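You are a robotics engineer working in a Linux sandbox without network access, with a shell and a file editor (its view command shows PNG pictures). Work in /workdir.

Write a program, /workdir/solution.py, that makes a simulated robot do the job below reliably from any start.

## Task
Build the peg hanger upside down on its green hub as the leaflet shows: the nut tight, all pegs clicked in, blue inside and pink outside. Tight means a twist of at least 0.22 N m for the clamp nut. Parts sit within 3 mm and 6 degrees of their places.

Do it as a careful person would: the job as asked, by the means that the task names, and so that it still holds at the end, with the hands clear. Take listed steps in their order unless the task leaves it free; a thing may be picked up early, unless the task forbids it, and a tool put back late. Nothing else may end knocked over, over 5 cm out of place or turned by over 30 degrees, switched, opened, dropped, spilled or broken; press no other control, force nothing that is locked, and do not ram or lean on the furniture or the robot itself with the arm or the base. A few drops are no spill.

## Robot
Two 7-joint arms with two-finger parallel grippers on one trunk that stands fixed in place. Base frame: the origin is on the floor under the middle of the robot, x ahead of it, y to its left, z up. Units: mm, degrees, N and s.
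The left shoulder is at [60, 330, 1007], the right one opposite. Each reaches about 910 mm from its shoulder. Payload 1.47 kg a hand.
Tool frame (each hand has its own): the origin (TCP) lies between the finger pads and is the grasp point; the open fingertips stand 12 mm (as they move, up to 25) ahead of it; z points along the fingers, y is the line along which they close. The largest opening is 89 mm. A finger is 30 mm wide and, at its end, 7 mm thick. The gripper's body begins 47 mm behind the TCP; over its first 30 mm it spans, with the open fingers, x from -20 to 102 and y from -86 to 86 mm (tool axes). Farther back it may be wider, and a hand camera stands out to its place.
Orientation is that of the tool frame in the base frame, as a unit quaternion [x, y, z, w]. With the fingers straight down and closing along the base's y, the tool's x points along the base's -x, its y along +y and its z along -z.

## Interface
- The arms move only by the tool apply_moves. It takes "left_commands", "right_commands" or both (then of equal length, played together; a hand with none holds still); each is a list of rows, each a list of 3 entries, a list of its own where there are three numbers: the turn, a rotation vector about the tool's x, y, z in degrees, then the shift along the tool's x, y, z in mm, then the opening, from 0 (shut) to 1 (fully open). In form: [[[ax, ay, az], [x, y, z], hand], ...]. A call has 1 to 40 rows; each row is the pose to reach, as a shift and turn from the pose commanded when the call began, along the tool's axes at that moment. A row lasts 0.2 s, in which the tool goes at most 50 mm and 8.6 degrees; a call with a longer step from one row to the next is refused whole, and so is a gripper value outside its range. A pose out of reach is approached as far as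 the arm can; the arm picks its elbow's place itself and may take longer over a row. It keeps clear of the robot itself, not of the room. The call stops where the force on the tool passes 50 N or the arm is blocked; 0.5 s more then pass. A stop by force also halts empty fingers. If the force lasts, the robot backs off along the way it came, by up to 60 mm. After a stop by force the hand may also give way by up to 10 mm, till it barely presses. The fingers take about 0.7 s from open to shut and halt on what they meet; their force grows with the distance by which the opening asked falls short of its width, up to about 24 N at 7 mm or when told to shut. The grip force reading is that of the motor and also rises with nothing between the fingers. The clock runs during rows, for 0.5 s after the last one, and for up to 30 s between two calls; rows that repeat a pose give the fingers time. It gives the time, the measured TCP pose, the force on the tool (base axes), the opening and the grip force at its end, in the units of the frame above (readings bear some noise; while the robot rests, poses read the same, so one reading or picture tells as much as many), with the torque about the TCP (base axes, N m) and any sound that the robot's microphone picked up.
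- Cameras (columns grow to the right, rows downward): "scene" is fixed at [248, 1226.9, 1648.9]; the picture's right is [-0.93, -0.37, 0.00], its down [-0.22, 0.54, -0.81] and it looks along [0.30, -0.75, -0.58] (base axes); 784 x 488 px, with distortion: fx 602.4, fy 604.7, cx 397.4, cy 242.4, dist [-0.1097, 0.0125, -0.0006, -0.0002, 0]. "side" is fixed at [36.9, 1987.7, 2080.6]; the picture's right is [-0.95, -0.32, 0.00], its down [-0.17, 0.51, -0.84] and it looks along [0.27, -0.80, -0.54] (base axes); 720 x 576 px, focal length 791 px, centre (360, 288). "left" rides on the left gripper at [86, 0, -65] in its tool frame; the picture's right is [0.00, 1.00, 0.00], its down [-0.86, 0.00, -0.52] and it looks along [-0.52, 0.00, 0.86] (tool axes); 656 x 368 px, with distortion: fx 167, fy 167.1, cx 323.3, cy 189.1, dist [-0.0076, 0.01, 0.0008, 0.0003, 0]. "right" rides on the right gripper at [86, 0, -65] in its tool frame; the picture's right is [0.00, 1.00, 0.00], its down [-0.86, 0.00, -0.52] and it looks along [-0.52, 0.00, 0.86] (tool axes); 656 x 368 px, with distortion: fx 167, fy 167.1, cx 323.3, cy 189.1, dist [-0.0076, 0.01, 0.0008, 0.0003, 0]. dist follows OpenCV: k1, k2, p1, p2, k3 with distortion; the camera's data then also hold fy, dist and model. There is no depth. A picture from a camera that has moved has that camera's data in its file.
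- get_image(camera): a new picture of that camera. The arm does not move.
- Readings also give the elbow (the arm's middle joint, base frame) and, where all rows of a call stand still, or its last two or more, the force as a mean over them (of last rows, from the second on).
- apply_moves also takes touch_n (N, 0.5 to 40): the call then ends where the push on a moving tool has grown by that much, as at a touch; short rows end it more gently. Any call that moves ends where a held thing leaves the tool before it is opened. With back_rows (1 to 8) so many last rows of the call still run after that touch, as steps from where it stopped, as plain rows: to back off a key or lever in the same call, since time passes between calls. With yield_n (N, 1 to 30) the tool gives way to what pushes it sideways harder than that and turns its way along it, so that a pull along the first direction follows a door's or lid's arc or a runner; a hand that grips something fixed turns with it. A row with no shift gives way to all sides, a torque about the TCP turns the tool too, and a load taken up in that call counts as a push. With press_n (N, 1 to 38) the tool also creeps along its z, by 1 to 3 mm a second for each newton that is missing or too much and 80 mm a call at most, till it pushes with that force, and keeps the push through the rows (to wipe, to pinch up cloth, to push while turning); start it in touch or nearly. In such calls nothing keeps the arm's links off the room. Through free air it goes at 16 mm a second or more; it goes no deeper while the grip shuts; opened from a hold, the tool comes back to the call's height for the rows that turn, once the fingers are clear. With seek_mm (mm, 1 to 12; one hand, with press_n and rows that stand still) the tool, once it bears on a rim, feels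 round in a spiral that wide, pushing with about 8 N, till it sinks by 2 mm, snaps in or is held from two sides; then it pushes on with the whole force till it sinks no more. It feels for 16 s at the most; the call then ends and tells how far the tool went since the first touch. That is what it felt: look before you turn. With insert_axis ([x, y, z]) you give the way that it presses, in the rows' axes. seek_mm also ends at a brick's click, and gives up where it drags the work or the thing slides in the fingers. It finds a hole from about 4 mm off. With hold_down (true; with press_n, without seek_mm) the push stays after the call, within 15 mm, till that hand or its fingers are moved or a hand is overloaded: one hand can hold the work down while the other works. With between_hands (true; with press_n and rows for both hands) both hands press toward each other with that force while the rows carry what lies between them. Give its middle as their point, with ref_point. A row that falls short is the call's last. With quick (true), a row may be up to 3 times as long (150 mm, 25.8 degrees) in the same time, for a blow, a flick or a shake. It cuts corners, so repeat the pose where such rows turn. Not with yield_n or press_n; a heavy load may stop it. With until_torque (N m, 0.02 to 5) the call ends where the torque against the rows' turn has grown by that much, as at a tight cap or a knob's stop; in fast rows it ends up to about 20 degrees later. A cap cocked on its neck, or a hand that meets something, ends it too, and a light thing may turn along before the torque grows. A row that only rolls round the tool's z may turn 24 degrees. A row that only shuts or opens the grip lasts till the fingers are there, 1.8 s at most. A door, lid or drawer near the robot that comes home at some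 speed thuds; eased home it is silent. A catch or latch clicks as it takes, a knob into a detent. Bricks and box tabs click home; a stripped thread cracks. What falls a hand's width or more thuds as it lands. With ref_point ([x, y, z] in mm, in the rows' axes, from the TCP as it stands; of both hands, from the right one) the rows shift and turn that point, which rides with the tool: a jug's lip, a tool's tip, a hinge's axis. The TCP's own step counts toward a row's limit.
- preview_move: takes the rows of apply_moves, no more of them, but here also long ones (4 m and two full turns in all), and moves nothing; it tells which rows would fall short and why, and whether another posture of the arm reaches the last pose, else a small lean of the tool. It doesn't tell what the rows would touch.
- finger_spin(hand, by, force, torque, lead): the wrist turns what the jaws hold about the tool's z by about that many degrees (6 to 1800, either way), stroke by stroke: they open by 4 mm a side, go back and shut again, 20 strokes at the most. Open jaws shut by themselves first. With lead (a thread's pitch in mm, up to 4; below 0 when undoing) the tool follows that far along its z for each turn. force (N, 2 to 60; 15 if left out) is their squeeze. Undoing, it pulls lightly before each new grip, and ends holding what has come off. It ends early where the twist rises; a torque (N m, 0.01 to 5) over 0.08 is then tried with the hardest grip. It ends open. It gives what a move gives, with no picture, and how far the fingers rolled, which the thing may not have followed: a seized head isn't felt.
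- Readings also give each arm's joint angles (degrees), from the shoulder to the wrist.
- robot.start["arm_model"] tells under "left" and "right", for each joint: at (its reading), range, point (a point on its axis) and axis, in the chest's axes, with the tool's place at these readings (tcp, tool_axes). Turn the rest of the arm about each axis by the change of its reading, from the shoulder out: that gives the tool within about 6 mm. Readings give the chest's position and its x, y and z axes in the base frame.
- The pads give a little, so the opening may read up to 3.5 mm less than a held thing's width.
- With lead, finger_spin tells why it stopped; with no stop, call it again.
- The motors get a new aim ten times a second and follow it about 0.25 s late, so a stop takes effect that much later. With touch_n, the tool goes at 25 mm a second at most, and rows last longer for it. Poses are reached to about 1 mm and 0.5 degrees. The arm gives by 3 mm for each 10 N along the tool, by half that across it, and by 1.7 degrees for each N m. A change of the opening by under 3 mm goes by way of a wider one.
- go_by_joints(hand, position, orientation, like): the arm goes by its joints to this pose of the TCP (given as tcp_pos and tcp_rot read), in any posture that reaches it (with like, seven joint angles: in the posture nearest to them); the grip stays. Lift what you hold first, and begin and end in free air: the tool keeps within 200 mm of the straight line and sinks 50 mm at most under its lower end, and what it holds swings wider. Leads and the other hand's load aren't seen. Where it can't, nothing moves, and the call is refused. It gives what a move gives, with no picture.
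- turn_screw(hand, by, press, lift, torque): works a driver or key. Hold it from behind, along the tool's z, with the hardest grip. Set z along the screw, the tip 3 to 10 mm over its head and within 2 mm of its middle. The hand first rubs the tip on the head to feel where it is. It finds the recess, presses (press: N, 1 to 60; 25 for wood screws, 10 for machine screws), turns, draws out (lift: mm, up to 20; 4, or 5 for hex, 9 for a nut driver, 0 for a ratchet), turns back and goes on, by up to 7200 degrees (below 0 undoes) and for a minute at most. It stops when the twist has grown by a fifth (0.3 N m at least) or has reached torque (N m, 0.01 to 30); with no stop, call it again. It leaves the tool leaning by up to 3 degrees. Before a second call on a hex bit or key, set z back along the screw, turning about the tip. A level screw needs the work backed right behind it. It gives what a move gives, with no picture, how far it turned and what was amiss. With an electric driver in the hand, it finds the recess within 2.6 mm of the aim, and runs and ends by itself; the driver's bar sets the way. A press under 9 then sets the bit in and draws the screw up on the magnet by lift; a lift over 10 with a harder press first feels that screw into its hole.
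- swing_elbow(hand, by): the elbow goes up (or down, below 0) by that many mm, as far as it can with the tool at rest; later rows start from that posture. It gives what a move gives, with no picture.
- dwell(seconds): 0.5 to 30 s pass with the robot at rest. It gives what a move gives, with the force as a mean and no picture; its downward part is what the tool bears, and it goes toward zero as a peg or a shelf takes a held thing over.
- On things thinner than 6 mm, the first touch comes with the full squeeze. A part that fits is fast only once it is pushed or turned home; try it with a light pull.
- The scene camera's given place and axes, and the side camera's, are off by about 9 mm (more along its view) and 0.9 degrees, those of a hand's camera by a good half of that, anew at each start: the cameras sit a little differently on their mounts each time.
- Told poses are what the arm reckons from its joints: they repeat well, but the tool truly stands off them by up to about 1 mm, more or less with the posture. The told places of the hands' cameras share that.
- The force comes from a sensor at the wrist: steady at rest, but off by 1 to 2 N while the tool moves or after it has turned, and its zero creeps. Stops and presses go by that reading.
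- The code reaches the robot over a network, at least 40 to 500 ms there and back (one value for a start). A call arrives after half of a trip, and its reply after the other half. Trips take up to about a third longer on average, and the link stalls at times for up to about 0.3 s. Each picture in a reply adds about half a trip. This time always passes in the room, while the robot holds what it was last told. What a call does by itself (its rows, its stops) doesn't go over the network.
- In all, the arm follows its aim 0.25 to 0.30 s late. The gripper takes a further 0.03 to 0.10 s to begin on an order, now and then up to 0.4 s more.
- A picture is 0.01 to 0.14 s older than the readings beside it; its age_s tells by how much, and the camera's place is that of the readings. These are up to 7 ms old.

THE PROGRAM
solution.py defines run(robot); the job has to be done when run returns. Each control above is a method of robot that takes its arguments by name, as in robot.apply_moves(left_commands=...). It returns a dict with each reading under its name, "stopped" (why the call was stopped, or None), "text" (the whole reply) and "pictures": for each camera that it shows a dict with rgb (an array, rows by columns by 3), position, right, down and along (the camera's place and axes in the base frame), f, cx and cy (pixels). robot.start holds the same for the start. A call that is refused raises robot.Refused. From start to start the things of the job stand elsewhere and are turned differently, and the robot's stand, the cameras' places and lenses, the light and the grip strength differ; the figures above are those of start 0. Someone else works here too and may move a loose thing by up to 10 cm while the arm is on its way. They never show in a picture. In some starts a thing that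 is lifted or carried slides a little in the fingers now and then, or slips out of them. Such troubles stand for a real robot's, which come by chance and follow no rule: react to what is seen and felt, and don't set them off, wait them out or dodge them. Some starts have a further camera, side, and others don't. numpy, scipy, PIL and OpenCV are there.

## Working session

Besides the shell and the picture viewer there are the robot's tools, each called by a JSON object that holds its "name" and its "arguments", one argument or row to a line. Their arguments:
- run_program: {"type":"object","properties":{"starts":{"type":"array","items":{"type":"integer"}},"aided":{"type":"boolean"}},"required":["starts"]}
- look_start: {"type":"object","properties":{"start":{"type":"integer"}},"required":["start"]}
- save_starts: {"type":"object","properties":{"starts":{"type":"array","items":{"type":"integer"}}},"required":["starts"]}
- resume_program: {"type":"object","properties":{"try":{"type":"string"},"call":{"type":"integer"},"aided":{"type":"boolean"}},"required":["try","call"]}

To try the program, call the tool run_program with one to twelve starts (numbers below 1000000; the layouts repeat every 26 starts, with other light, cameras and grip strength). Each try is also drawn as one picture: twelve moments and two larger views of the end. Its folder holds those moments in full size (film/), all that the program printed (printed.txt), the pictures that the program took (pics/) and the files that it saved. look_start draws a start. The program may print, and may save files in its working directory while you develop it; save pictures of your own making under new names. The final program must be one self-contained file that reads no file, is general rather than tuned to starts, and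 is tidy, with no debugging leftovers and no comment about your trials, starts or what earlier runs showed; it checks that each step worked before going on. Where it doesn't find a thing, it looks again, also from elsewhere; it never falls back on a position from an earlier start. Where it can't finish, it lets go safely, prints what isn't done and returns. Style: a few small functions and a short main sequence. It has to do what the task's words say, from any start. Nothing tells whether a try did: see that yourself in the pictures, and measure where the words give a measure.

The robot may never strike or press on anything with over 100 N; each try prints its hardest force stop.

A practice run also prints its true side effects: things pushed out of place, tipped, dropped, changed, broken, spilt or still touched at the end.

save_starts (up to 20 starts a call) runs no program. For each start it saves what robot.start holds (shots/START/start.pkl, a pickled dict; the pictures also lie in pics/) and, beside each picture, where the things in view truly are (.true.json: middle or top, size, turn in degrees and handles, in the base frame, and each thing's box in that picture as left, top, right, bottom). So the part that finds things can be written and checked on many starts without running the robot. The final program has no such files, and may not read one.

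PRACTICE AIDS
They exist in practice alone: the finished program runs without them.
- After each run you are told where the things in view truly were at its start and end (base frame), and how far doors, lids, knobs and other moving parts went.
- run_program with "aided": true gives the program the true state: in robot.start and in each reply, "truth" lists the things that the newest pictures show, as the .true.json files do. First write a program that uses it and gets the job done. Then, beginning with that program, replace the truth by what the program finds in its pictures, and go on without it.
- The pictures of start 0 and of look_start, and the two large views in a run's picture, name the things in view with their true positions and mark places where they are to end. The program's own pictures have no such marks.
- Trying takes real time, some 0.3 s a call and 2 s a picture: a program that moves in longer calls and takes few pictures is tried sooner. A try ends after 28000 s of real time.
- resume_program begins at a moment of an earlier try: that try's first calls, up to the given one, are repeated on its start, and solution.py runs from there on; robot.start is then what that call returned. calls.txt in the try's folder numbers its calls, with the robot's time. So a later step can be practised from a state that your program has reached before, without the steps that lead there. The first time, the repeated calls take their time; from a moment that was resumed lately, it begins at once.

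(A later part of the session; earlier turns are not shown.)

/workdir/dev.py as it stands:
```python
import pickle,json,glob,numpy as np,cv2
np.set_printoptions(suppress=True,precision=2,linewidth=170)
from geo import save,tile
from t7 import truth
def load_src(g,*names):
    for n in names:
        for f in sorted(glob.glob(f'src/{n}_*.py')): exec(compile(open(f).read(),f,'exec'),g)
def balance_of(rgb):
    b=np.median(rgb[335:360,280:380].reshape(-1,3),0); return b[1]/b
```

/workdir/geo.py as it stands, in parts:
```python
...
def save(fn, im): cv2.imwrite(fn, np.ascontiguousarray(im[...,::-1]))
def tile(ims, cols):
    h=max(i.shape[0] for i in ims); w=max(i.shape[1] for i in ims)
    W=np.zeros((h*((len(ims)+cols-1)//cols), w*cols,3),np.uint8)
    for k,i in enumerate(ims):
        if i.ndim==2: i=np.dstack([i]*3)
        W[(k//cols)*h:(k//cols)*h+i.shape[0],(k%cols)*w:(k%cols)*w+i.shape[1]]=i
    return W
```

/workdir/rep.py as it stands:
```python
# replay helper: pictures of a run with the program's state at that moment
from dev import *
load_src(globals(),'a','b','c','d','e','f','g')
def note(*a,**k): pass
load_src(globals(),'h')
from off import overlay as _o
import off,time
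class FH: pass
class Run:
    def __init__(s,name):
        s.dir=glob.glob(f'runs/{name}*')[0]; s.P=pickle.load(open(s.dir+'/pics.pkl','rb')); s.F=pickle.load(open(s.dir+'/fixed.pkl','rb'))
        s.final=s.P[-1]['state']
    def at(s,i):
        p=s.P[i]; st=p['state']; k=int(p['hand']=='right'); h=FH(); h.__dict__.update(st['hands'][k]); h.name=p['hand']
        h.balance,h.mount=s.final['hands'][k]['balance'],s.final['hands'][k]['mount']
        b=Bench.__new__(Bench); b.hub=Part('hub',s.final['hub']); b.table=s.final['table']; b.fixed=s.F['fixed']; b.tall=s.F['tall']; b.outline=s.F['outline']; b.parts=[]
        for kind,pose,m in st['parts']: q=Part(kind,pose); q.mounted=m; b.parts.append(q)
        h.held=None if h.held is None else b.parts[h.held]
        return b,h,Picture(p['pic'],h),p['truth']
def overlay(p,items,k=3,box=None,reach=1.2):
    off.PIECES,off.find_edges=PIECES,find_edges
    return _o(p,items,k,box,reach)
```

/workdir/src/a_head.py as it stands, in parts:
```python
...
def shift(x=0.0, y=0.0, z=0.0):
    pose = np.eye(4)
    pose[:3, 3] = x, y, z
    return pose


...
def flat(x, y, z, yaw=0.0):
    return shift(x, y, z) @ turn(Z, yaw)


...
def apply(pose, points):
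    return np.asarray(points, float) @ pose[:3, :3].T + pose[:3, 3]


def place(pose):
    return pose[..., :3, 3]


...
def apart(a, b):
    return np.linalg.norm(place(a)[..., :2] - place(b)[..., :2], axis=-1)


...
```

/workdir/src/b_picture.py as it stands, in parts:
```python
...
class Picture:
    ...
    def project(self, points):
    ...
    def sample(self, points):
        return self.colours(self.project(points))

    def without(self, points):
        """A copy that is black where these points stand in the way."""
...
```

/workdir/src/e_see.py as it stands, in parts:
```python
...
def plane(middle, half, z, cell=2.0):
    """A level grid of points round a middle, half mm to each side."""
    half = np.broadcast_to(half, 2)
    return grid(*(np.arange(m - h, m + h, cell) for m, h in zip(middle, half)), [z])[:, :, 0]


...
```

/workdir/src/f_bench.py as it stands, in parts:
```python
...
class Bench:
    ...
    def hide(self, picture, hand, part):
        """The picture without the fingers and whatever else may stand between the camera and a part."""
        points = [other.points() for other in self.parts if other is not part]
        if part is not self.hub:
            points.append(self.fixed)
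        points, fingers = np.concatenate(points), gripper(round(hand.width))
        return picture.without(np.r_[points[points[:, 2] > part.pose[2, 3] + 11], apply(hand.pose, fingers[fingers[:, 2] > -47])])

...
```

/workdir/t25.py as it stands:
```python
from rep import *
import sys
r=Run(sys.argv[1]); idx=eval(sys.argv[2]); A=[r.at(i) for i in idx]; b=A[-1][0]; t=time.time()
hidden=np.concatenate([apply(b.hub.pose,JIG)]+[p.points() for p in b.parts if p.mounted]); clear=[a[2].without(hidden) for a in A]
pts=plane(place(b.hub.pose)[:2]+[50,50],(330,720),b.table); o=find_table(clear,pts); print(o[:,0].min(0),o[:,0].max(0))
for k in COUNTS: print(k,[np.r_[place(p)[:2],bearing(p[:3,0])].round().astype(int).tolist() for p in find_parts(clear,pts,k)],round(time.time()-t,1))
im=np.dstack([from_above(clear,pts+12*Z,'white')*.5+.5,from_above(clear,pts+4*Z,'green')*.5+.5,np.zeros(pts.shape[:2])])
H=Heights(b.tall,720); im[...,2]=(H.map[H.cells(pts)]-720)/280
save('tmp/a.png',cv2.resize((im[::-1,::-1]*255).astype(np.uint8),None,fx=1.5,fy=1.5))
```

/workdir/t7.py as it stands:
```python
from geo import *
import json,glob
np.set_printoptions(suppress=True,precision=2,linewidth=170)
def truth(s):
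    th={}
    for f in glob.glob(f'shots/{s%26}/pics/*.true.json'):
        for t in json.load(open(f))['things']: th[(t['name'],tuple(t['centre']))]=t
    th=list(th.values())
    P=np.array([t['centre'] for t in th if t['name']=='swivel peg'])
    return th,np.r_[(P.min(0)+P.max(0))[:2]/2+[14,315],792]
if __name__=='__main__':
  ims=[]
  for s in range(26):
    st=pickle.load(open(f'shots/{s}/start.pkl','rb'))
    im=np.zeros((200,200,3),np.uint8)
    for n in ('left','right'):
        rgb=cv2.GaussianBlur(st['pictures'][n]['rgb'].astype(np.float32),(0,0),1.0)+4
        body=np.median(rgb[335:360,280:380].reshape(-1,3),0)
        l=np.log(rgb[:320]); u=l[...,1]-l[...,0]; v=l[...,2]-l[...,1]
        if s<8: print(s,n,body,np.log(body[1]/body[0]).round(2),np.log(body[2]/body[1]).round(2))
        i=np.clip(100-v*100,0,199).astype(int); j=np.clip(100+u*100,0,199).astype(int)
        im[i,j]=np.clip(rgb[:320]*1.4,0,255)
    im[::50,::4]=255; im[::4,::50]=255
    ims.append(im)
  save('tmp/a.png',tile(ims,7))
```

```bash
cd /workdir && export OMP_NUM_THREADS=1; for s in 2 3 9 12 16 23; do python t25.py 016_start$s "list(range(4))+[4,5,10,11,12,17]+list(range(18,26))" | grep arm; cp tmp/a.png tmp/m$s.png; python - <<E
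from dev import *
print('   true',[(np.round(t['centre'][:2]).tolist(),t['yaw']) for t in truth($s)[0] if t['name']=='hanger arm'])
E
done; python - <<'E'
from dev import *
save('tmp/a.png',tile([cv2.imread(f'tmp/m{s}.png')[:,:620,::-1] for s in (2,3,9,12,16,23)],3))
E
```

```text
arm [[594, 214, 97], [411, 130, 1], [506, 385, -96], [454, 282, 94], [366, 318, 81]] 3.2
   true [([378.0, 383.0], 81.0), ([451.0, 347.0], 94.0), ([501.0, 318.0], -95.0), ([586.0, 279.0], 97.0), ([479.0, 130.0], 1.0)]
arm [[497, 393, -97], [465, 165, 178], [313, 269, -6], [509, 142, 37], [275, 446, 19]] 3.1
   true [([339.0, 467.0], 19.0), ([399.0, 168.0], 178.0), ([380.0, 262.0], -6.0), ([562.0, 181.0], 37.0), ([491.0, 327.0], -97.0)]
arm [[671, 452, 98], [756, 476, -81], [648, 335, -177], [539, 403, 72], [474, 421, 84]] 3.0
   true [([481.0, 486.0], 85.0), ([582.0, 331.0], -177.0), ([560.0, 465.0], 72.0), ([662.0, 518.0], 98.0), ([766.0, 410.0], -81.0)]
arm [[632, 394, -44], [548, 216, -22], [718, 48, 76], [485, 189, 97]] 2.7
   true [([476.0, 253.0], 97.0), ([733.0, 113.0], 76.0), ([471.0, 489.0], -102.0), ([609.0, 190.0], -22.0), ([679.0, 347.0], -44.0)]
arm [[768, 266, 85], [662, 388, 87], [741, 57, 89], [603, 389, -158]] 2.9
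   true [([523.0, 516.0], 98.0), ([541.0, 364.0], -158.0), ([665.0, 454.0], 87.0), ([742.0, 123.0], 89.0), ([774.0, 331.0], 85.0)]
arm [[795, 241, -103], [759, 293, 119], [601, 444, -86], [528, 479, -75], [466, 251, 99]] 2.9
   true [([457.0, 316.0], 99.0), ([607.0, 376.0], -86.0), ([546.0, 414.0], -75.0), ([781.0, 175.0], -103.0), ([728.0, 351.0], 118.0)]
```

View /workdir/tmp/a.png

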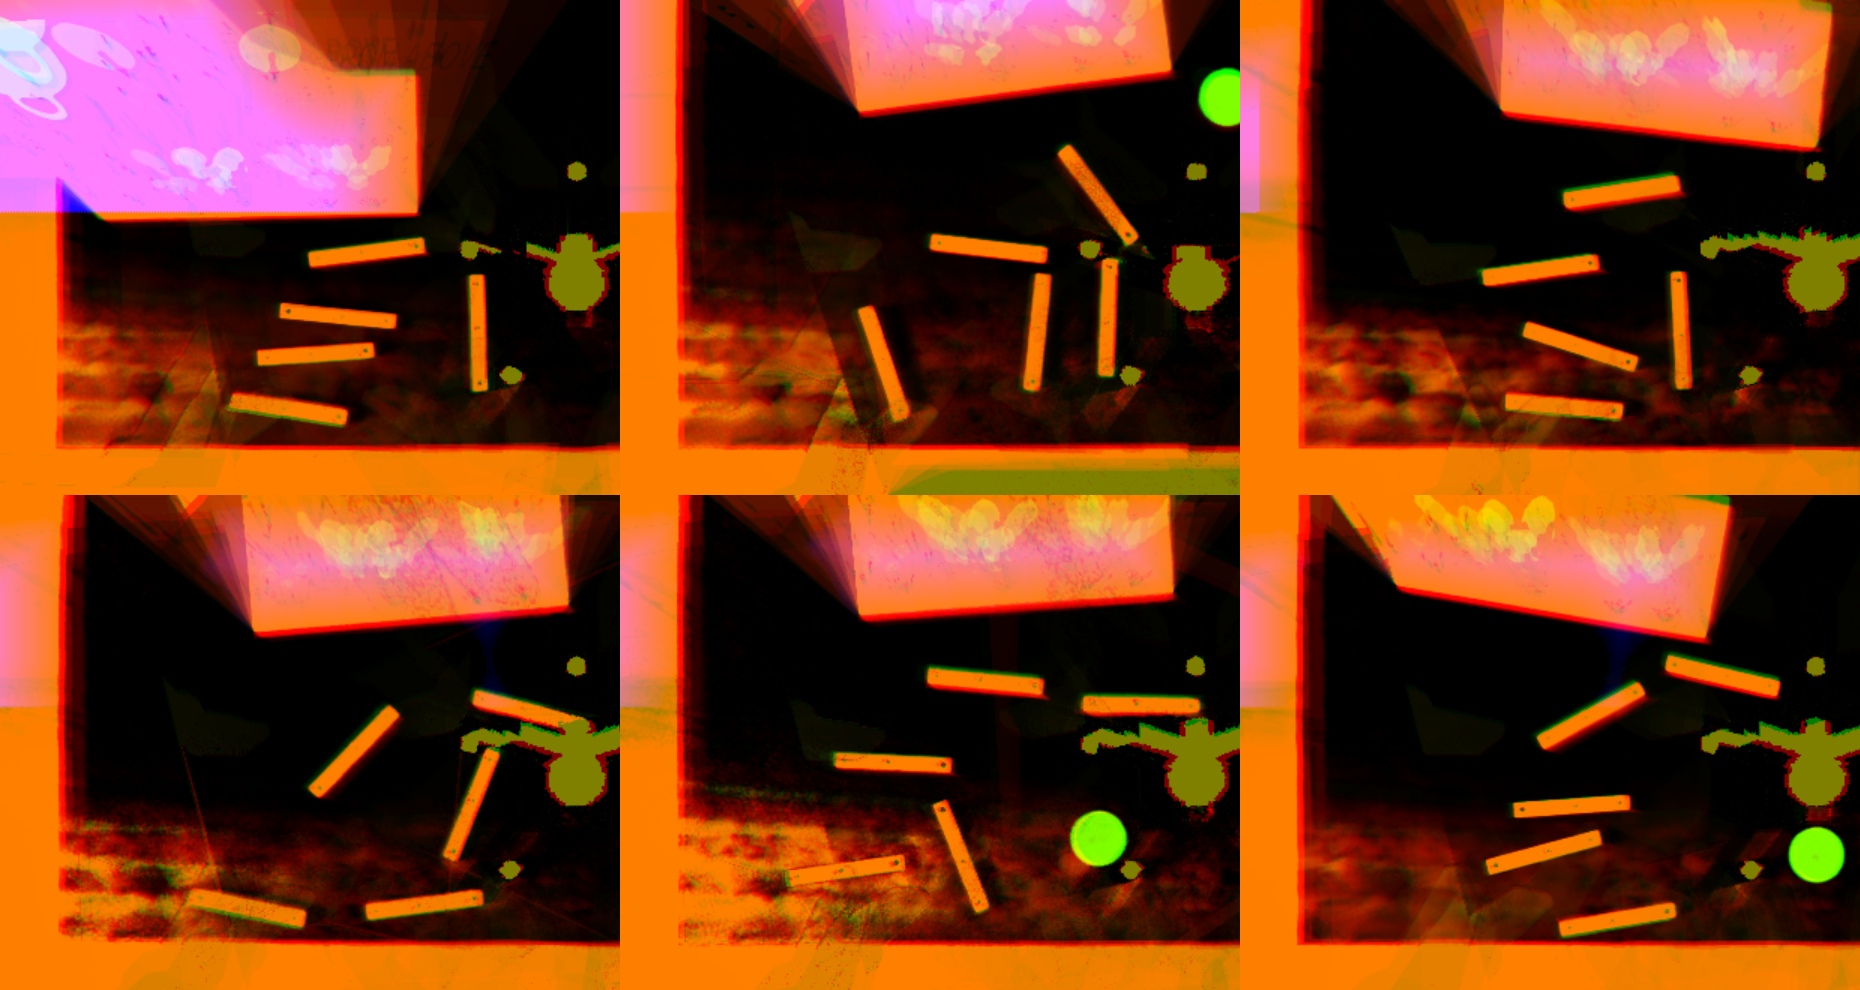

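```bash
cd /workdir && export OMP_NUM_THREADS=1; cat > t27.py <<'E'
from rep import *
import sys
r=Run(sys.argv[1]); idx=eval(sys.argv[2])
ims=[]
for i in idx:
    p=r.at(i)[2]; im=np.clip(p.rgb,0,255).astype(np.uint8).copy(); cv2.putText(im,str(i),(5,20),0,.6,(255,255,0),2); ims.append(im)
save('tmp/a.png',tile(ims,int(sys.argv[3]) if len(sys.argv)>3 else 3))
E
python t27.py 016_start16 "[0,1,18,19,20,21,26,27,28]"
```

```text
(no output)
```

View /workdir/tmp/a.png

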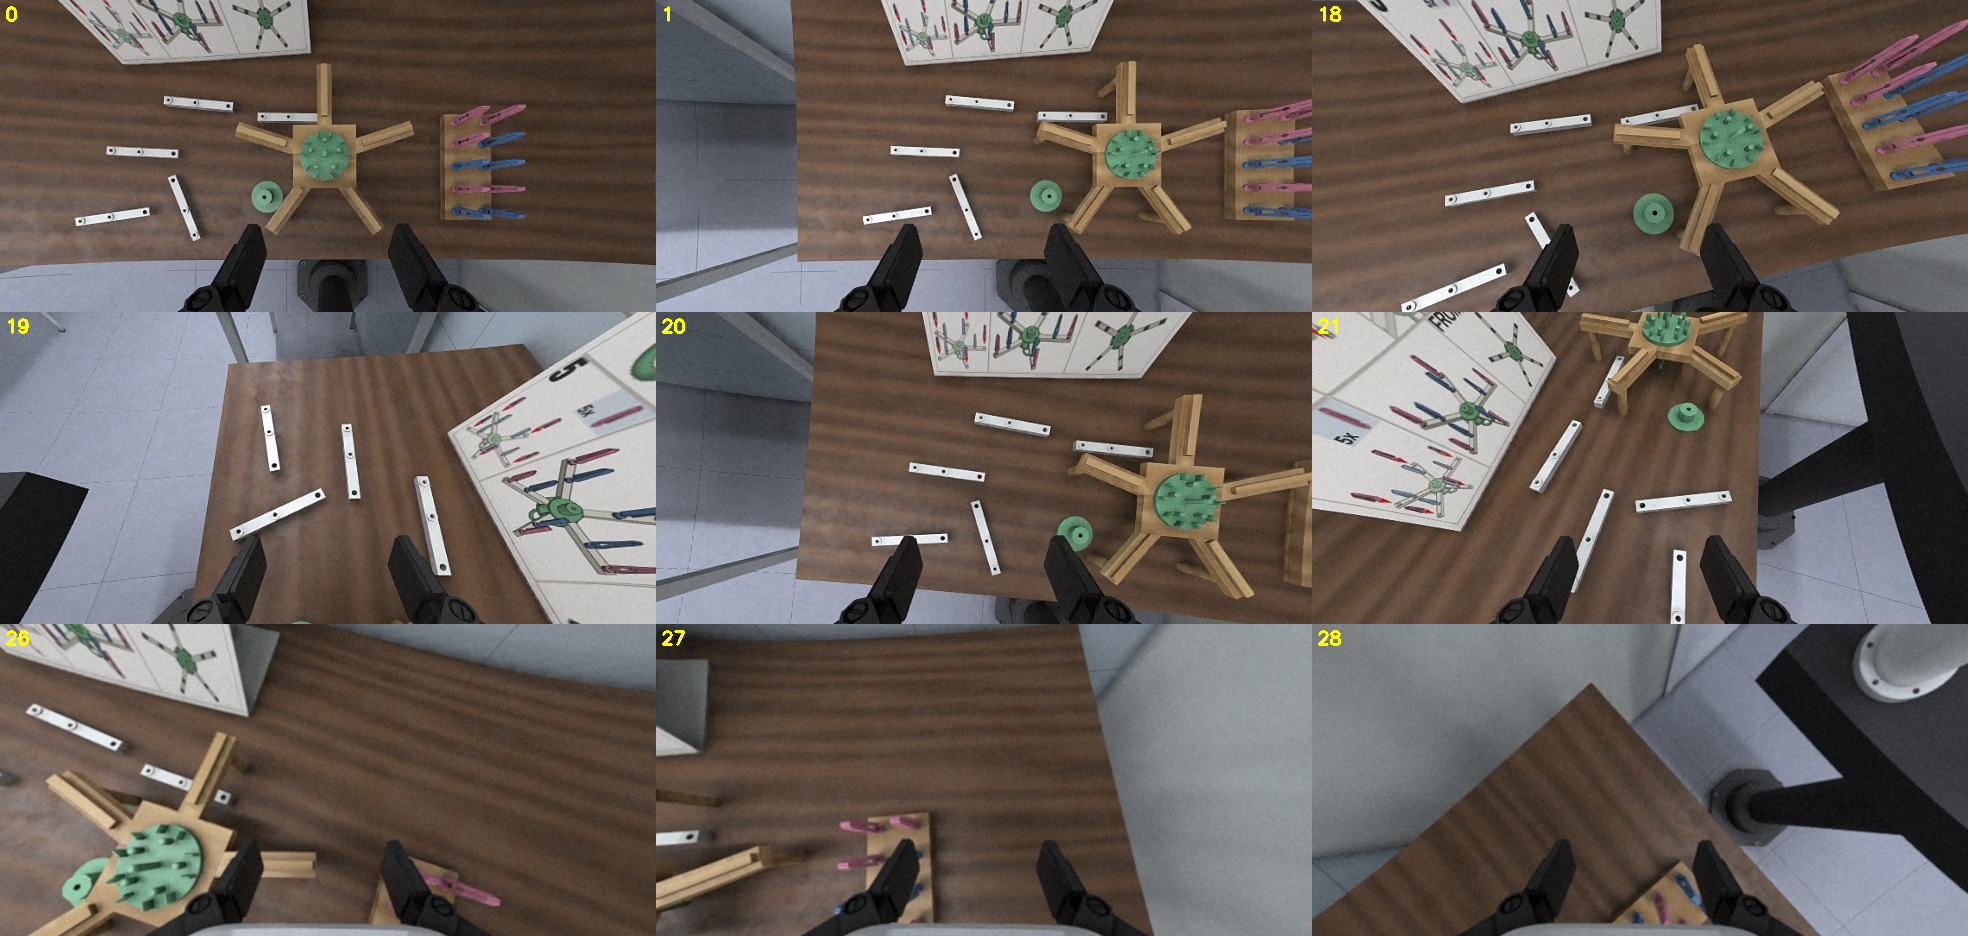

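```bash
cd /workdir && export OMP_NUM_THREADS=1; cat > t28.py <<'E'
from rep import *
for s in (0,1,2,3,7,9,11,12,16,20,22,23):
    r=Run(f'016_start{s}'); A=[r.at(i) for i in [0,1,18,19,20,21,22,23,24,25]]; b=A[0][0]; hub=place(b.hub.pose)
    T=[t for t in truth(s)[0] if t['name']=='hanger arm']; arm=[];gl=[];fl=[]
    for a in A:
        p=a[2].without(apply(b.hub.pose,JIG))
        for t in T:
            P=apply(flat(*t['centre'][:2],732,t['yaw']),[[x,0,0] for x in (-40,-20,30,45)])[None]; c=p.sample(P)[0]; c=c[c.min(1)>45]; arm+=list(c.min(1))
        P=plane(hub[:2]+[-170,560],(30,90),720,6); c=p.sample(P).reshape(-1,3); gl+=list(c[c.min(1)>35])
        P=plane(hub[:2]+[-270,450],(20,200),720,6); c=p.sample(P).reshape(-1,3); fl+=list(c[c.min(1)>35])
    def uv(c): l=np.log(np.array(c)+6); return l[:,1]-l[:,0],l[:,2]-l[:,1]
    rows=[np.median(a[2].rgb[:,300:356].min(2),1) for a in (A[0],A[-1])]
    top=[next((k for k in range(311,250,-1) if min(np.median(a[2].rgb[k,300:356].min(1)) for a in A if a[1].name==n)<70),0) for n in ('left','right')]
    print(s,'arm',np.percentile(arm,[10,25,50,90]).round(),'glare',np.percentile(np.min(gl,1),[50,90]).round(),'u',np.percentile(uv(gl)[0],[50,90]),'v',np.percentile(uv(gl)[1],[50,90]),'floor u',np.percentile(uv(fl)[0],[10,50]),'v',np.percentile(uv(fl)[1],[10,50]),top)
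E
python t28.py
```

```text
0 arm [190. 199. 209. 232.] glare [103. 121.] u [-0.17 -0.12] v [-0.06 -0.01] floor u [0.01 0.02] v [0.1  0.12] [311, 311]
1 arm [ 52.  59.  78. 203.] glare [ 93. 105.] u [-0.17 -0.13] v [-0.1  -0.06] floor u [0.02 0.03] v [0.09 0.1 ] [311, 298]
2 arm [183. 190. 197. 210.] glare [ 86. 105.] u [-0.18 -0.13] v [-0.09 -0.03] floor u [-0.    0.01] v [0.09 0.1 ] [311, 311]
3 arm [177. 183. 193. 226.] glare [ 88. 112.] u [-0.18 -0.14] v [-0.11 -0.08] floor u [0.01 0.02] v [0.08 0.08] [311, 311]
7 arm [167. 174. 185. 211.] glare [80. 99.] u [-0.17 -0.13] v [-0.11 -0.06] floor u [0.02 0.04] v [0.07 0.1 ] [311, 311]
9 arm [178. 188. 196. 206.] glare [ 86. 100.] u [-0.18 -0.15] v [-0.1  -0.07] floor u [0.02 0.03] v [0.1  0.11] [311, 311]
11 arm [156. 161. 167. 197.] glare [ 75. 103.] u [-0.16 -0.1 ] v [-0.11 -0.04] floor u [0.01 0.02] v [0.06 0.07] [311, 311]
12 arm [170. 182. 196. 214.] glare [ 90. 111.] u [-0.17 -0.02] v [-0.11 -0.02] floor u [0.   0.02] v [0.05 0.07] [309, 311]
16 arm [198. 208. 219. 239.] glare [ 93. 105.] u [-0.17 -0.13] v [-0.1  -0.06] floor u [0.02 0.03] v [0.09 0.1 ] [311, 298]
20 arm [178. 186. 194. 218.] glare [ 85. 103.] u [-0.16 -0.12] v [-0.12 -0.08] floor u [0.03 0.04] v [0.07 0.08] [311, 311]
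22 arm [141. 152. 158. 201.] glare [70. 88.] u [-0.18 -0.14] v [-0.11 -0.06] floor u [-0.    0.01] v [0.06 0.07] [311, 311]
23 arm [168. 177. 186. 216.] glare [ 79. 102.] u [-0.18 -0.14] v [-0.12 -0.09] floor u [0.02 0.02] v [0.06 0.07] [311, 311]
```

```bash
cd /workdir && export OMP_NUM_THREADS=1; grep -n "PLAN\|host\|straightened\|# arm\|snap\|TROUBLE" runs/016_start0/trace.txt | sed -n '1,200p' | awk 'NR>14' | cut -c1-200 | head -60
```

```text
211:   # arm [0.1, 0.26, 0.0, 0.0, 0.0, 2.4] [0.81, 0.0, 1.0, 1.0] ERR [-1.6  0.6 -0.2] yaw -0.5 tilt 0
212:   # arm [-0.14, -0.33, 0.0, 0.0, 0.0, 2.18] [0.76, 0.0, 1.0, 1.0] ERR [-1.2 -0.1 -0.2] yaw 0.3 tilt 0
213:   # arm [-0.95, 0.04, 0.0, 0.0, 0.0, 2.26] [0.43, 0.0, 0.81, 1.0] ERR [-1.3 -0.7 -0.2] yaw 0.3 tilt 0
224:   # straightened [-0.29, 0.07, 0.0, 0.0, 0.0, 0.73] [0.73, 0.0, 0.88, 1.0] ERR [ 0.  -0.1 -0.2] yaw -0.2 tilt 0
236:   # straightened [0.08, 0.15, 0.0, 0.0, 0.0, 0.6] [0.76, 0.0, 0.75, 1.0] ERR [ 0.4  0.9 -0.2] yaw -0.3 tilt 0
248:   # straightened [0.18, 0.31, 0.0, 0.0, 0.0, 0.29] [0.73, 0.0, 1.0, 1.0] ERR [-1.3 -0.3 -0.2] yaw -0.6 tilt 0
260:   # straightened [-0.09, -0.22, 0.0, 0.0, 0.0, 0.3] [0.74, 0.0, 1.0, 1.0] ERR [-1.8 -0.1 -0.2] yaw -0.6 tilt 0
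272:   # straightened [-0.07, -0.14, 0.0, 0.0, 0.0, -0.09] [0.73, 0.0, 0.88, 1.0] ERR [-0.7 -0.2 -0.2] yaw -0.0 tilt 0
285:   # straightened [-0.12, -0.55, 0.0, 0.0, 0.0, 0.09] [0.73, 0.0, 1.0, 1.0] ERR [ 0.1 -0.5 -0.2] yaw 0.2 tilt 0
286:   # PLAN blue left at [ 531.5 -245.5  727.3] grip [ 0.  0. 54.] tilt 16 side 0 slant [ 0.  0. -0.] exit [0. 0. 0.] goal [742.9 100.9 799.3   0.7]
299:   # host [-1.19, -1.92, 0.0, 0.0, 0.0, -0.06] [0.4, 0.0, 0.0, 0.88]
300:249 595.8 apply l 27r {'touch_n': 5} [743.1, 100.0, 853.5] F [3.2, 0.2, 0.6] w 12.2 ['heard: snap', 'stopped in row 27 (left hand): TOUCH'] 
305:   # PLAN blue right at [ 675.9 -245.3  727.3] grip [ 0.  0. 54.] tilt 0 side 0 slant [0. 0. 0.] exit [0. 0. 0.] goal [560.9 158.7 799.3 144.4]
319:   # host [-1.11, 0.45, 0.0, 0.0, 0.0, 0.91] [0.42, 0.0, 0.56, 1.0]
321:266 631.2 apply r 3r {'press_n': 4, 'seek_mm': 3} [562.0, 156.5, 853.3] F [1.2, 0.0, 0.2] w 12.2 ['the right tool went since the first touch: [1.0, -0.3, -7.8]', 'heard: snap', 'stopped in row 3 (
326:   # PLAN blue right at [ 627.9 -245.4  727.3] grip [ 0.  0. 54.] tilt 0 side 0 slant [-0.  0. -0.] exit [0. 0. 0.] goal [561.   40.9 799.3  36. ]
339:   # host [-0.27, -0.26, 0.0, 0.0, 0.0, 0.97] [0.36, 0.0, 0.56, 0.0]
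340:281 659.6 apply r 24r {'touch_n': 5} [562.1, 41.0, 852.9] F [0.7, 0.6, 0.8] w 12.2 ['heard: snap', 'stopped in row 24 (right hand): TOUCH'] 
345:   # PLAN blue right at [ 627.6 -185.   727.3] grip [ 0.  0. 54.] tilt 0 side 0 slant [-0.  0. -0.] exit [0. 0. 0.] goal [673.1   4.3 799.3 -71.8]
357:   # host [-0.69, -0.13, 0.0, 0.0, 0.0, 0.87] [0.42, 0.0, 0.56, 0.88]
358:295 688.8 apply r 25r {'touch_n': 5} [673.9, 5.7, 852.9] F [0.0, 1.2, 0.7] w 12.2 ['heard: snap', 'stopped in row 25 (right hand): TOUCH'] 
363:   # PLAN blue left at [ 531.4 -185.4  727.3] grip [ 0.  0. 54.] tilt 0 side 0 slant [-0.  0.  0.] exit [0. 0. 0.] goal [672.7 195.9 799.3  72.4]
376:   # host [-0.89, -0.1, 0.0, 0.0, 0.0, 0.44] [0.41, 0.0, 0.5, 0.94]
377:310 720.3 apply l 25r {'touch_n': 5} [671.8, 194.6, 853.9] F [0.4, 0.1, 0.5] w 12.2 ['heard: snap', 'stopped in row 25 (left hand): TOUCH'] 
382:   # PLAN pink left at [ 579.  -245.6  727.3] grip [ 0.  0. 54.] tilt 32 side 0 slant [ 0. -0. -0.] exit [0. 0. 0.] goal [800.9 101.6 799.3   0.7]
392:   # TROUBLE a part slipped out of the fingers
447:   # PLAN pink left at [ 579.2 -185.5  727.3] grip [ 0.  0. 54.] tilt 8 side 0 slant [ 0.  0. -0.] exit [0. 0. 0.] goal [690.2 251.2 799.3  72.4]
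460:   # host [3.71, 0.74, 0.0, 0.0, 0.0, 0.17] [0.15, 0.0, 0.0, 0.12]
470:   # host [3.26, 0.14, 0.0, 0.0, 0.0, 0.85] [0.06, 0.0, 0.0, 0.25]
478:   # host [3.32, -0.07, 0.0, 0.0, 0.0, -1.8] [0.04, 0.0, 0.0, 0.12]
490:   # PLAN pink right at [ 723.6 -244.9  727.3] grip [ 0.  0. 54.] tilt 0 side 0 slant [0. 0. 0.] exit [0. 0. 0.] goal [513.8 192.4 799.3 144.4]
504:   # host [4.81, 0.22, 0.0, 0.0, 0.0, 1.99] [0.23, 0.0, 0.0, 0.0]
514:   # host [4.77, -4.65, 0.0, 0.0, 0.0, -0.03] [0.05, 0.0, 0.0, 0.19]
523:   # host [4.67, 0.02, 0.0, 0.0, 0.0, 0.02] [0.05, 0.0, 0.0, 0.12]
536:   # PLAN pink left at [482.3 -80.1 720.3] grip [ 0.  0. 54.] tilt 0 side 0 slant [0. 0. 0.] exit [0. 0. 0.] goal [690.2 251.2 799.3  72.4]
550:   # host [4.03, -1.5, 0.0, 0.0, 0.0, -0.06] [0.05, 0.0, 0.0, 0.12]
559:   # host [4.07, -0.2, 0.0, 0.0, 0.0, -0.08] [0.04, 0.0, 0.0, 0.12]
568:   # host [4.37, -0.62, 0.0, 0.0, 0.0, -0.18] [0.01, 0.0, 0.0, 0.19]
580:   # PLAN pink left at [482.3 -80.1 720.3] grip [ 0.  0. 54.] tilt 0 side 0 slant [0. 0. 0.] exit [0. 0. 0.] goal [690.2 251.2 799.3  72.4]
592:   # host [4.68, -0.35, 0.0, 0.0, 0.0, -0.11] [0.04, 0.0, 0.0, 0.25]
601:   # host [4.32, -1.05, 0.0, 0.0, 0.0, -0.11] [0.03, 0.0, 0.0, 0.25]
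610:   # host [4.45, -0.68, 0.0, 0.0, 0.0, -0.17] [0.01, 0.0, 0.0, 0.25]
622:   # PLAN pink left at [482.3 -80.1 720.3] grip [ 0.  0. 54.] tilt 0 side 0 slant [0. 0. 0.] exit [0. 0. 0.] goal [690.2 251.2 799.3  72.4]
634:   # host [0.11, -0.25, 0.0, 0.0, 0.0, -0.51] [0.01, 0.0, 0.0, 0.06]
643:   # host [4.73, -0.2, 0.0, 0.0, 0.0, -0.55] [0.07, 0.0, 0.0, 0.12]
652:   # host [-3.18, 0.17, 0.0, 0.0, 0.0, 0.07] [0.03, 0.0, 0.0, 0.12]
664:   # PLAN pink left at [482.3 -80.1 720.3] grip [ 0.  0. 54.] tilt 0 side 0 slant [0. 0. 0.] exit [0. 0. 0.] goal [690.2 251.2 799.3  72.4]
676:   # host [-1.33, -0.35, 0.0, 0.0, 0.0, -0.12] [0.03, 0.0, 0.0, 0.19]
683:   # host [3.97, -0.01, 0.0, 0.0, 0.0, 0.0] [0.04, 0.0, 0.0, 0.31]
690:   # host [4.15, -0.12, 0.0, 0.0, 0.0, -1.28] [0.04, 0.0, 0.0, 0.25]
701:   # PLAN pink left at [482.3 -80.1 720.3] grip [ 0.  0. 54.] tilt 0 side 0 slant [0. 0. 0.] exit [0. 0. 0.] goal [690.2 251.2 799.3  72.4]
709:   # TROUBLE the fingers didn't get hold of the pink part
764:   # PLAN pink right at [ 723.6 -184.8  727.3] grip [ 0.  0. 54.] tilt 0 side 0 slant [0. 0. 0.] exit [0. 0. 0.] goal [513.8 192.4 799.3 144.4]
777:   # host [5.16, -0.0, 0.0, 0.0, 0.0, -0.01] [0.06, 0.0, 0.0, 0.0]
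787:   # host [4.97, 0.13, 0.0, 0.0, 0.0, 0.06] [0.05, 0.0, 0.0, 0.06]
797:   # host [4.4, -0.07, 0.0, 0.0, 0.0, -1.41] [0.05, 0.0, 0.0, 0.19]
809:   # PLAN pink left at [482.3  79.9 720.3] grip [ 0.  0. 54.] tilt 0 side 0 slant [ 0. -0.  0.] exit [0. 0. 0.] goal [690.2 251.2 799.3  72.4]
816:   # TROUBLE the pink part isn't where it was
```

```bash
cd /workdir && export OMP_NUM_THREADS=1; for l in 299 319 339 376 460 504; do sed -n "$((l-1))p" runs/016_start0/trace.txt; done; cat off.py | tail -25
```

```text
248 pic left 60 
264 pic right 63 
280 pic right 66 
309 pic left 72 
384 pic left 96 
423 pic right 101 
        c=t['centre']
        if t['name']=='hanger arm': P.append(Part('arm',flat(c[0],c[1],720,t['yaw'])@shift(-66.5)))
        if t['name']=='clamp nut': P.append(Part('nut',flat(c[0],c[1],720)))
        if t['name']=='swivel peg': P.append(Part('peg',flat(c[0],c[1],727)))
    return hub,P
class FH:
    def __init__(s,rgb):
        rgb=rgb.reshape(-1,3); s.balance=TABLE_BROWN/np.median(rgb[rgb[:,0]>1.3*rgb[:,2]+3],0); s.mount=np.zeros(6)
def logs(s):
    out={}
    for n in('left','right'):
        L=pickle.load(open(f'runs/005_start{s}/{n}_log.pkl','rb')); h=FH(L[0]['pic']['rgb'])
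        out[n]=(h,{t:[Picture(l['pic'],h) for l in L if l['tag']==t] for t in('survey','cal','rack','arms')})
    return out
def overlay(p,items,k=3,box=None,reach=1.2):
    im=cv2.resize(np.clip(p.rgb*1.2,0,255).astype(np.uint8),None,fx=k,fy=k,interpolation=cv2.INTER_CUBIC); U=[]
    for pose,kind in items:
        for pc in PIECES[kind]:
            pts,px,out,good=find_edges(p,pose,pc,reach); uv=p.project(apply(pose,pts)); U.append(uv)
            for a,b,o,g in zip(uv,px,out,good):
                c=(255,0,0) if not g else (255,255,0) if abs((a-b)@o)<.8 else (255,0,255)
                cv2.circle(im,tuple(np.round(((a+.5)*k-.5)*16).astype(int).tolist()),14,c,-1,cv2.LINE_AA,4)
    if box:
        c=(np.concatenate(U).mean(0)*k).astype(int); im=np.pad(im,((box,box),(box,box),(0,0))); c=np.clip(c,0,[im.shape[1]-2*box,im.shape[0]-2*box]); im=im[c[1]:c[1]+2*box,c[0]:c[0]+2*box]
    return im
```

```bash
cd /workdir && export OMP_NUM_THREADS=1; cat > t29.py <<'E'
from rep import *
import sys
r=Run(sys.argv[1]); ims=[]
for i in eval(sys.argv[2]):
    b,h,p,tr=r.at(i); tip=h.held.pose
    host=min([q for q in b.parts if q.kind=='arm'],key=lambda q:apart(q.pose@shift(SOCKETS[h.held.kind]),tip))
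    c=p.project(place(tip)[None])[0].astype(int)
    for q in (p,b.hide(p,h,host)):
        im=overlay(q,[(host.pose,'arm')] if q is not p else [],4); im=np.pad(im,((300,300),(300,300),(0,0)))
        ims.append(im[c[1]*4+300-340:c[1]*4+300+180,c[0]*4+300-160:c[0]*4+300+160])
save('tmp/a.png',tile(ims,6))
E
python t29.py 016_start0 "[60,63,66,72,96,101]"
```

```text
(no output)
```

View /workdir/tmp/a.png

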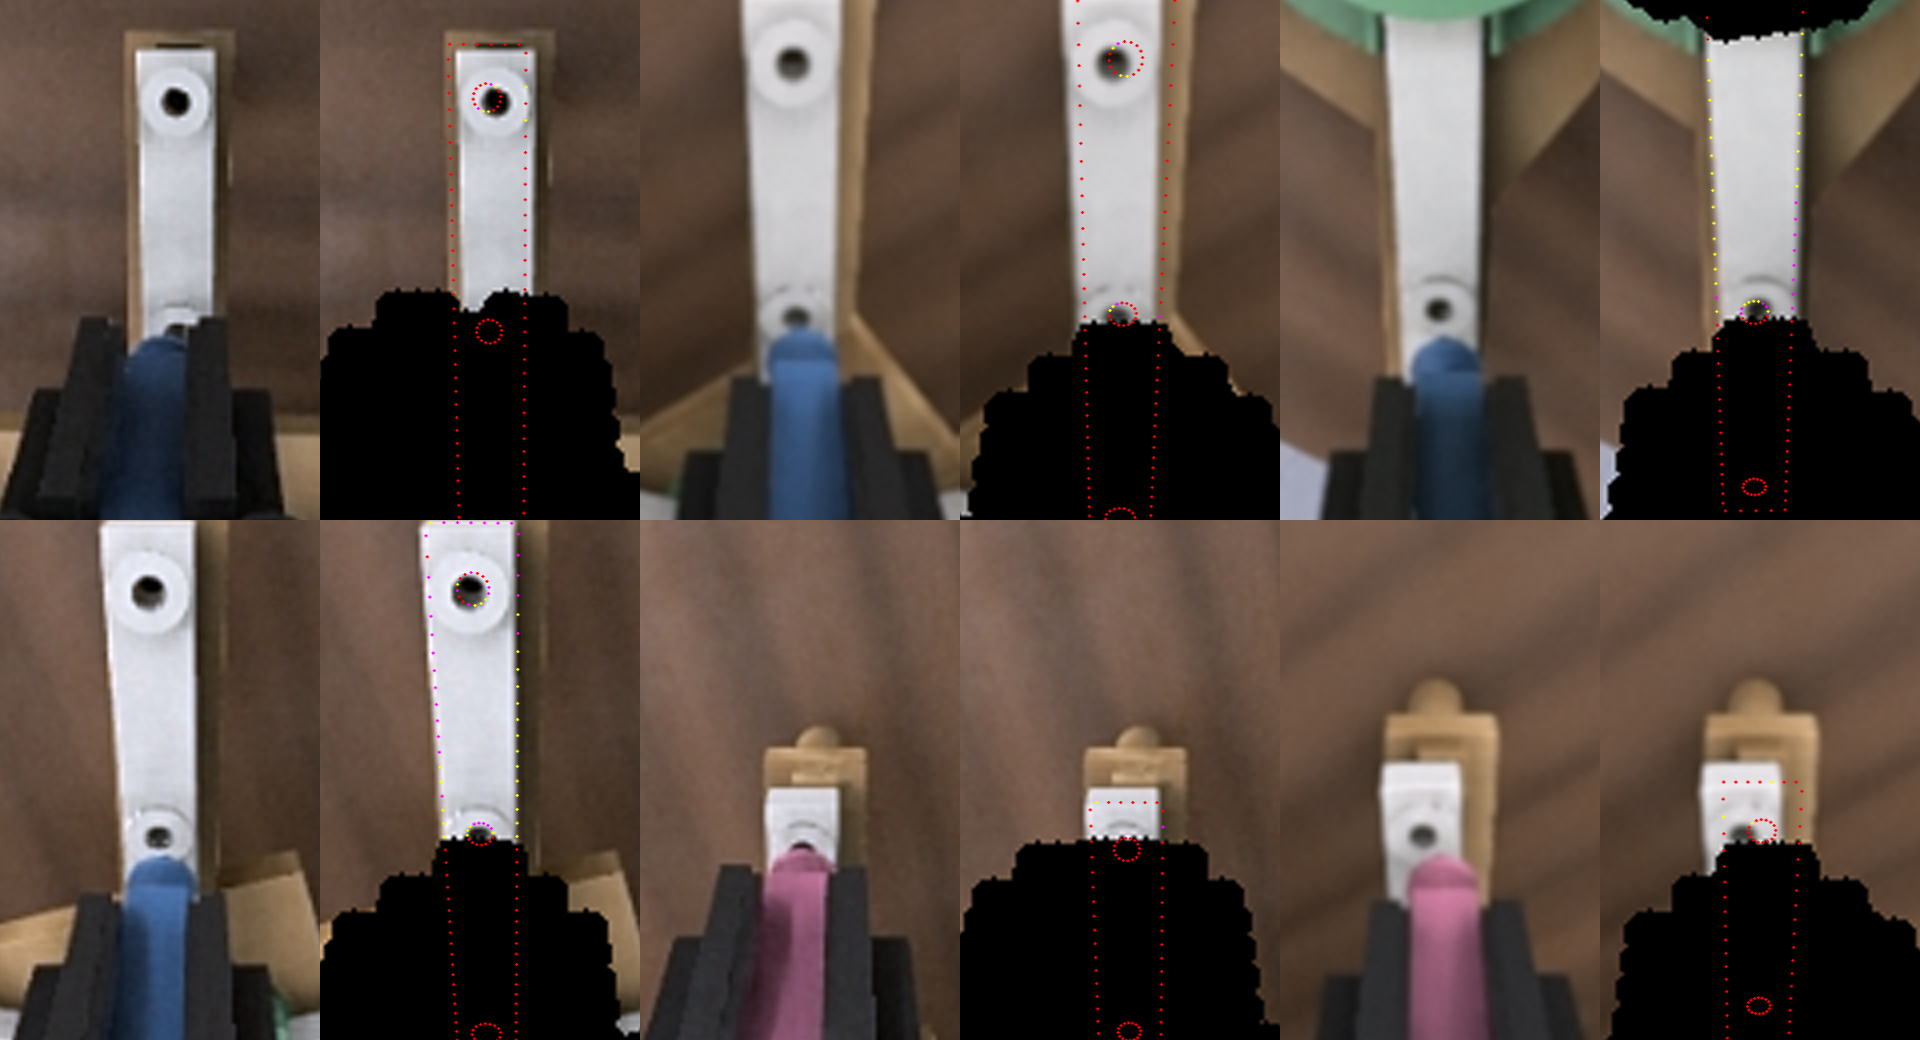

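```bash
cd /workdir && grep -H "in hand" runs/016_*/trace.txt runs/015_*/trace.txt | sed 's/runs\///; s/\/trace.txt:   # in hand//' | cut -c1-150
```

```text
016_start0 [0.47, -0.4, 0.25, 0.0, 0.13, 0.21] [0.52, 0.43, 1.0, 0.88] ERR [-0.6 -0.4  0.8] yaw 0.0 tilt 0
016_start0 [-0.77, -0.11, -0.46, -0.0, 0.05, 0.34] [0.39, 0.94, 0.81, 0.88] ERR [-1.1 -0.7  0.2] yaw -0.1 tilt 0
016_start0 [-0.77, 0.87, -0.59, -0.0, -0.01, 0.25] [0.41, 0.75, 0.75, 0.62] ERR [-0.9 -0.3  0.2] yaw 0.2 tilt 0
016_start0 [0.32, 1.09, -0.66, 0.0, 0.01, 0.05] [0.47, 1.0, 0.75, 0.62] ERR [-1.2  0.3  0.9] yaw 0.1 tilt 0
016_start0 [1.49, 0.7, -0.88, -0.0, 0.09, 0.17] [0.44, 1.0, 0.81, 0.75] ERR [-1.   0.3  0.4] yaw -0.2 tilt 0
016_start1 [-0.02, -0.23, -0.51, 0.0, -0.11, -0.3] [0.3, 1.0, 1.0, 0.62] ERR [ 1.2 -0.1  0.9] yaw 0.4 tilt 0
016_start12 [0.07, -0.31, -0.9, -0.0, 0.1, 0.22] [0.34, 1.0, 1.0, 1.0] ERR [0.8 0.5 0.1] yaw -0.3 tilt 0
016_start12 [1.66, 0.08, -0.84, -0.0, 0.4, 0.0] [0.31, 1.0, 1.0, 0.0] ERR [1.1 0.5 0.9] yaw 0.2 tilt 1
016_start12 [0.42, -1.11, -0.86, -0.0, 0.1, 0.16] [0.3, 0.88, 0.88, 0.0] ERR [0.3 0.3 0.2] yaw -0.1 tilt 0
016_start16 [0.78, -0.41, 0.15, 0.0, -0.41, 0.28] [0.88, 1.0, 0.88, 0.81] ERR [ 0.5 -0.1  1.3] yaw 0.1 tilt 0
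016_start16 [0.4, -0.16, -1.34, 0.0, -0.21, -0.02] [0.36, 1.0, 1.0, 0.5] ERR [ 0.5 -0.2  1.1] yaw 0.0 tilt 0
016_start16 [0.6, 0.42, 0.76, -0.0, -0.19, -0.18] [0.37, 1.0, 0.94, 1.0] ERR [0.2 1.3 1.4] yaw -0.3 tilt 0
016_start16 [1.46, -0.24, -0.02, 0.0, -0.09, -0.08] [0.33, 1.0, 0.88, 1.0] ERR [0.9 0.2 1.6] yaw 0.3 tilt 0
016_start2 [0.31, 0.56, 0.52, 0.0, -0.5, 0.22] [0.51, 0.95, 0.44, 1.0] ERR [-0.9  0.7  0.8] yaw -0.2 tilt 1
016_start2 [2.41, 0.59, 8.77, -0.0, 7.73, -0.21] [0.28, 0.0, 0.38, 0.19] ERR [-25.3 -72.    3.2] yaw 0.1 tilt 4
016_start2 [-0.91, 0.21, -0.77, 0.0, -0.11, 0.09] [0.37, 1.0, 1.0, 1.0] ERR [-1.1  0.7  1.4] yaw -0.2 tilt 0
016_start2 [0.6, -0.96, -0.53, -0.0, -0.27, 0.23] [0.34, 1.0, 0.88, 1.0] ERR [-1.3  0.6  0.7] yaw -0.2 tilt 0
016_start20 [0.9, 0.66, 0.11, -0.0, -0.16, 0.38] [0.5, 0.95, 0.31, 1.0] ERR [ 1.4 -1.2  0.2] yaw -0.5 tilt 0
016_start20 [0.2, 0.01, -0.82, 0.0, -0.25, -0.05] [0.34, 1.0, 1.0, 1.0] ERR [-0.5 -1.5  1.1] yaw -0.2 tilt 0
016_start20 [0.66, -0.38, 0.1, 0.0, -0.18, 0.13] [0.37, 1.0, 1.0, 1.0] ERR [ 1.6 -1.4  0.1] yaw 0.1 tilt 0
016_start20 [-0.02, -0.78, 2.8, 0.0, -0.07, -1.29] [0.28, 1.0, 1.0, 0.0] ERR [ 0.2 -1.1  0.8] yaw -0.2 tilt 3
016_start20 [-0.06, 0.82, -0.71, -0.0, -0.07, -0.03] [0.36, 1.0, 0.94, 0.94] ERR [-0.3  0.2  0.8] yaw 0.1 tilt 0
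016_start22 [0.15, -0.16, -0.74, -0.0, -0.05, -0.13] [0.13, 1.0, 1.0, 0.56] ERR [-0.4 -0.1  0.6] yaw 0.1 tilt 0
016_start23 [0.23, 1.07, 0.76, -0.0, -0.14, -0.11] [0.41, 0.76, 0.88, 1.0] ERR [-0.9  0.3  0.9] yaw 0.4 tilt 5
016_start23 [0.04, -0.78, -0.02, 0.0, 0.05, -0.17] [0.41, 0.9, 0.0, 1.0] ERR [-0.2  0.   1. ] yaw 0.3 tilt 0
016_start23 [-1.28, 0.49, -0.94, 0.0, -0.05, -0.08] [0.33, 0.88, 1.0, 1.0] ERR [-0.5  0.2  1.3] yaw 0.4 tilt 0
016_start23 [0.45, -0.49, -0.72, -0.0, 0.08, -0.13] [0.36, 1.0, 1.0, 1.0] ERR [-0.3  0.7  1.3] yaw 0.4 tilt 0
016_start3 [2.2, 0.58, 0.59, -0.0, -0.07, -0.13] [0.41, 1.0, 0.5, 1.0] ERR [-1.1  0.6  0.5] yaw -0.1 tilt 5
016_start3 [-0.23, -0.1, -1.14, 0.0, 0.04, -0.08] [0.42, 0.86, 0.38, 1.0] ERR [-0.2  0.8 -0.1] yaw 0.4 tilt 0
016_start3 [-0.56, 0.28, 0.25, 0.0, 0.17, -0.2] [0.38, 1.0, 1.0, 1.0] ERR [-0.7 -0.8 -0.5] yaw -0.1 tilt 0
016_start3 [-0.11, 0.63, -0.68, -0.0, -0.11, -0.06] [0.42, 1.0, 1.0, 1.0] ERR [-0.9  0.5  0.2] yaw 0.2 tilt 0
016_start9 [-0.0, -0.01, -0.42, 0.0, 0.23, -0.05] [0.3, 1.0, 1.0, 0.0] ERR [-0.2  0.2  1.1] yaw 0.3 tilt 0
016_start9 [0.77, 0.35, -1.08, 0.0, 0.09, 0.02] [0.29, 1.0, 1.0, 0.0] ERR [-1.2  0.6  1.5] yaw -0.1 tilt 0
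016_start9 [0.35, -1.02, -0.36, 0.0, 0.21, 0.12] [0.31, 1.0, 0.94, 0.06] ERR [0.9 1.  1.6] yaw 0.1 tilt 0
016_start9 [0.35, 0.96, -0.63, -0.0, 0.03, 0.1] [0.31, 1.0, 0.94, 0.0] ERR [-1.2  0.3  1.3] yaw 0.1 tilt 0
015_start0 [2.61, -0.0, -2.42, 0.0, 1.19, -0.0] [0.26, 0.07, 0.81, 0.94] ERR [1.1 1.2 3.7] yaw 0.0 tilt 0
015_start0 [-2.06, 0.0, 1.96, -0.0, -0.65, -0.0] [0.44, 0.52, 0.69, 1.0] ERR [-0.3 -0.5  1.6] yaw -0.3 tilt 1
015_start0 [0.42, 0.0, -1.43, -0.0, 0.47, -0.0] [0.28, 0.69, 0.94, 0.88] ERR [ 0.3 -1.2  2.2] yaw 0.1 tilt 0
015_start0 [-0.58, 0.0, 0.37, 0.0, -0.5, -0.0] [0.3, 0.69, 0.81, 0.81] ERR [0.2 0.2 0.4] yaw 0.3 tilt 0
015_start0 [-0.02, 0.0, 0.41, -0.0, -0.73, 0.0] [0.34, 0.56, 0.56, 0.81] ERR [-0.3 -1.4  0.2] yaw -0.3 tilt 0
015_start0 [1.8, -0.0, -0.11, 0.0, 1.3, 0.0] [0.43, 1.0, 0.88, 0.81] ERR [-1.6  1.3  1.1] yaw -0.0 tilt 1
```

```bash
cd /workdir && grep -H -B3 "slipped" runs/01[0-6]_*/trace.txt | sed 's/runs\///; s/\/trace.txt//' | cut -c1-230; cat runs/016_start0/printed.txt
```

```text
015_start0-146 315.7 apply l 10r  [525.6, 407.7, 827.4] F [0.2, -0.1, -0.8] w 17.9  
015_start0-147 317.0 apply l 2r  [524.8, 407.6, 872.0] F [-0.2, -0.1, -0.5] w 17.9  
015_start0-148 320.0 go_by l   [601.2, 323.6, 882.6] F [-0.3, -1.7, -0.7] w 0.0 ['heard: thud', 'stopped (left hand): the held thing left the tool'] 
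015_start0:   # TROUBLE a part slipped out of the fingers
--
016_start0-319 736.2 apply l 1r  [578.9, -244.9, 781.3] F [0.3, -0.3, 0.2] w 12.5  
016_start0-320 738.9 apply l 10r  [577.7, -244.8, 861.0] F [0.2, 0.3, -0.1] w 12.2  
016_start0-321 741.7 go_by l   [801.8, 102.0, 908.7] F [-0.1, -0.3, 0.0] w 0.0 ['stopped (left hand): the held thing left the tool'] 
016_start0:   # TROUBLE a part slipped out of the fingers
--
016_start11-104 200.2 apply l 9r {'touch_n': 5} [668.5, 111.0, 749.2] F [-0.3, 0.0, 0.3] w 27.5  
016_start11-105 201.2 apply l 1r  [668.5, 111.0, 749.2] F [0.0, -0.2, 0.0] w 18.8  
016_start11-106 204.0 apply l 21r  [631.5, 175.1, 763.5] F [0.1, -0.5, -0.3] w 0.0 ['stopped in row 11 (left hand): the held thing left the tool'] 
016_start11:   # TROUBLE a part slipped out of the fingers
Looking again: a part slipped out of the fingers.
Looking again: the fingers didn't get hold of the pink part.
Looking again: the pink part isn't where it was.
The hanger isn't finished: it found no way there; nothing moved.
```

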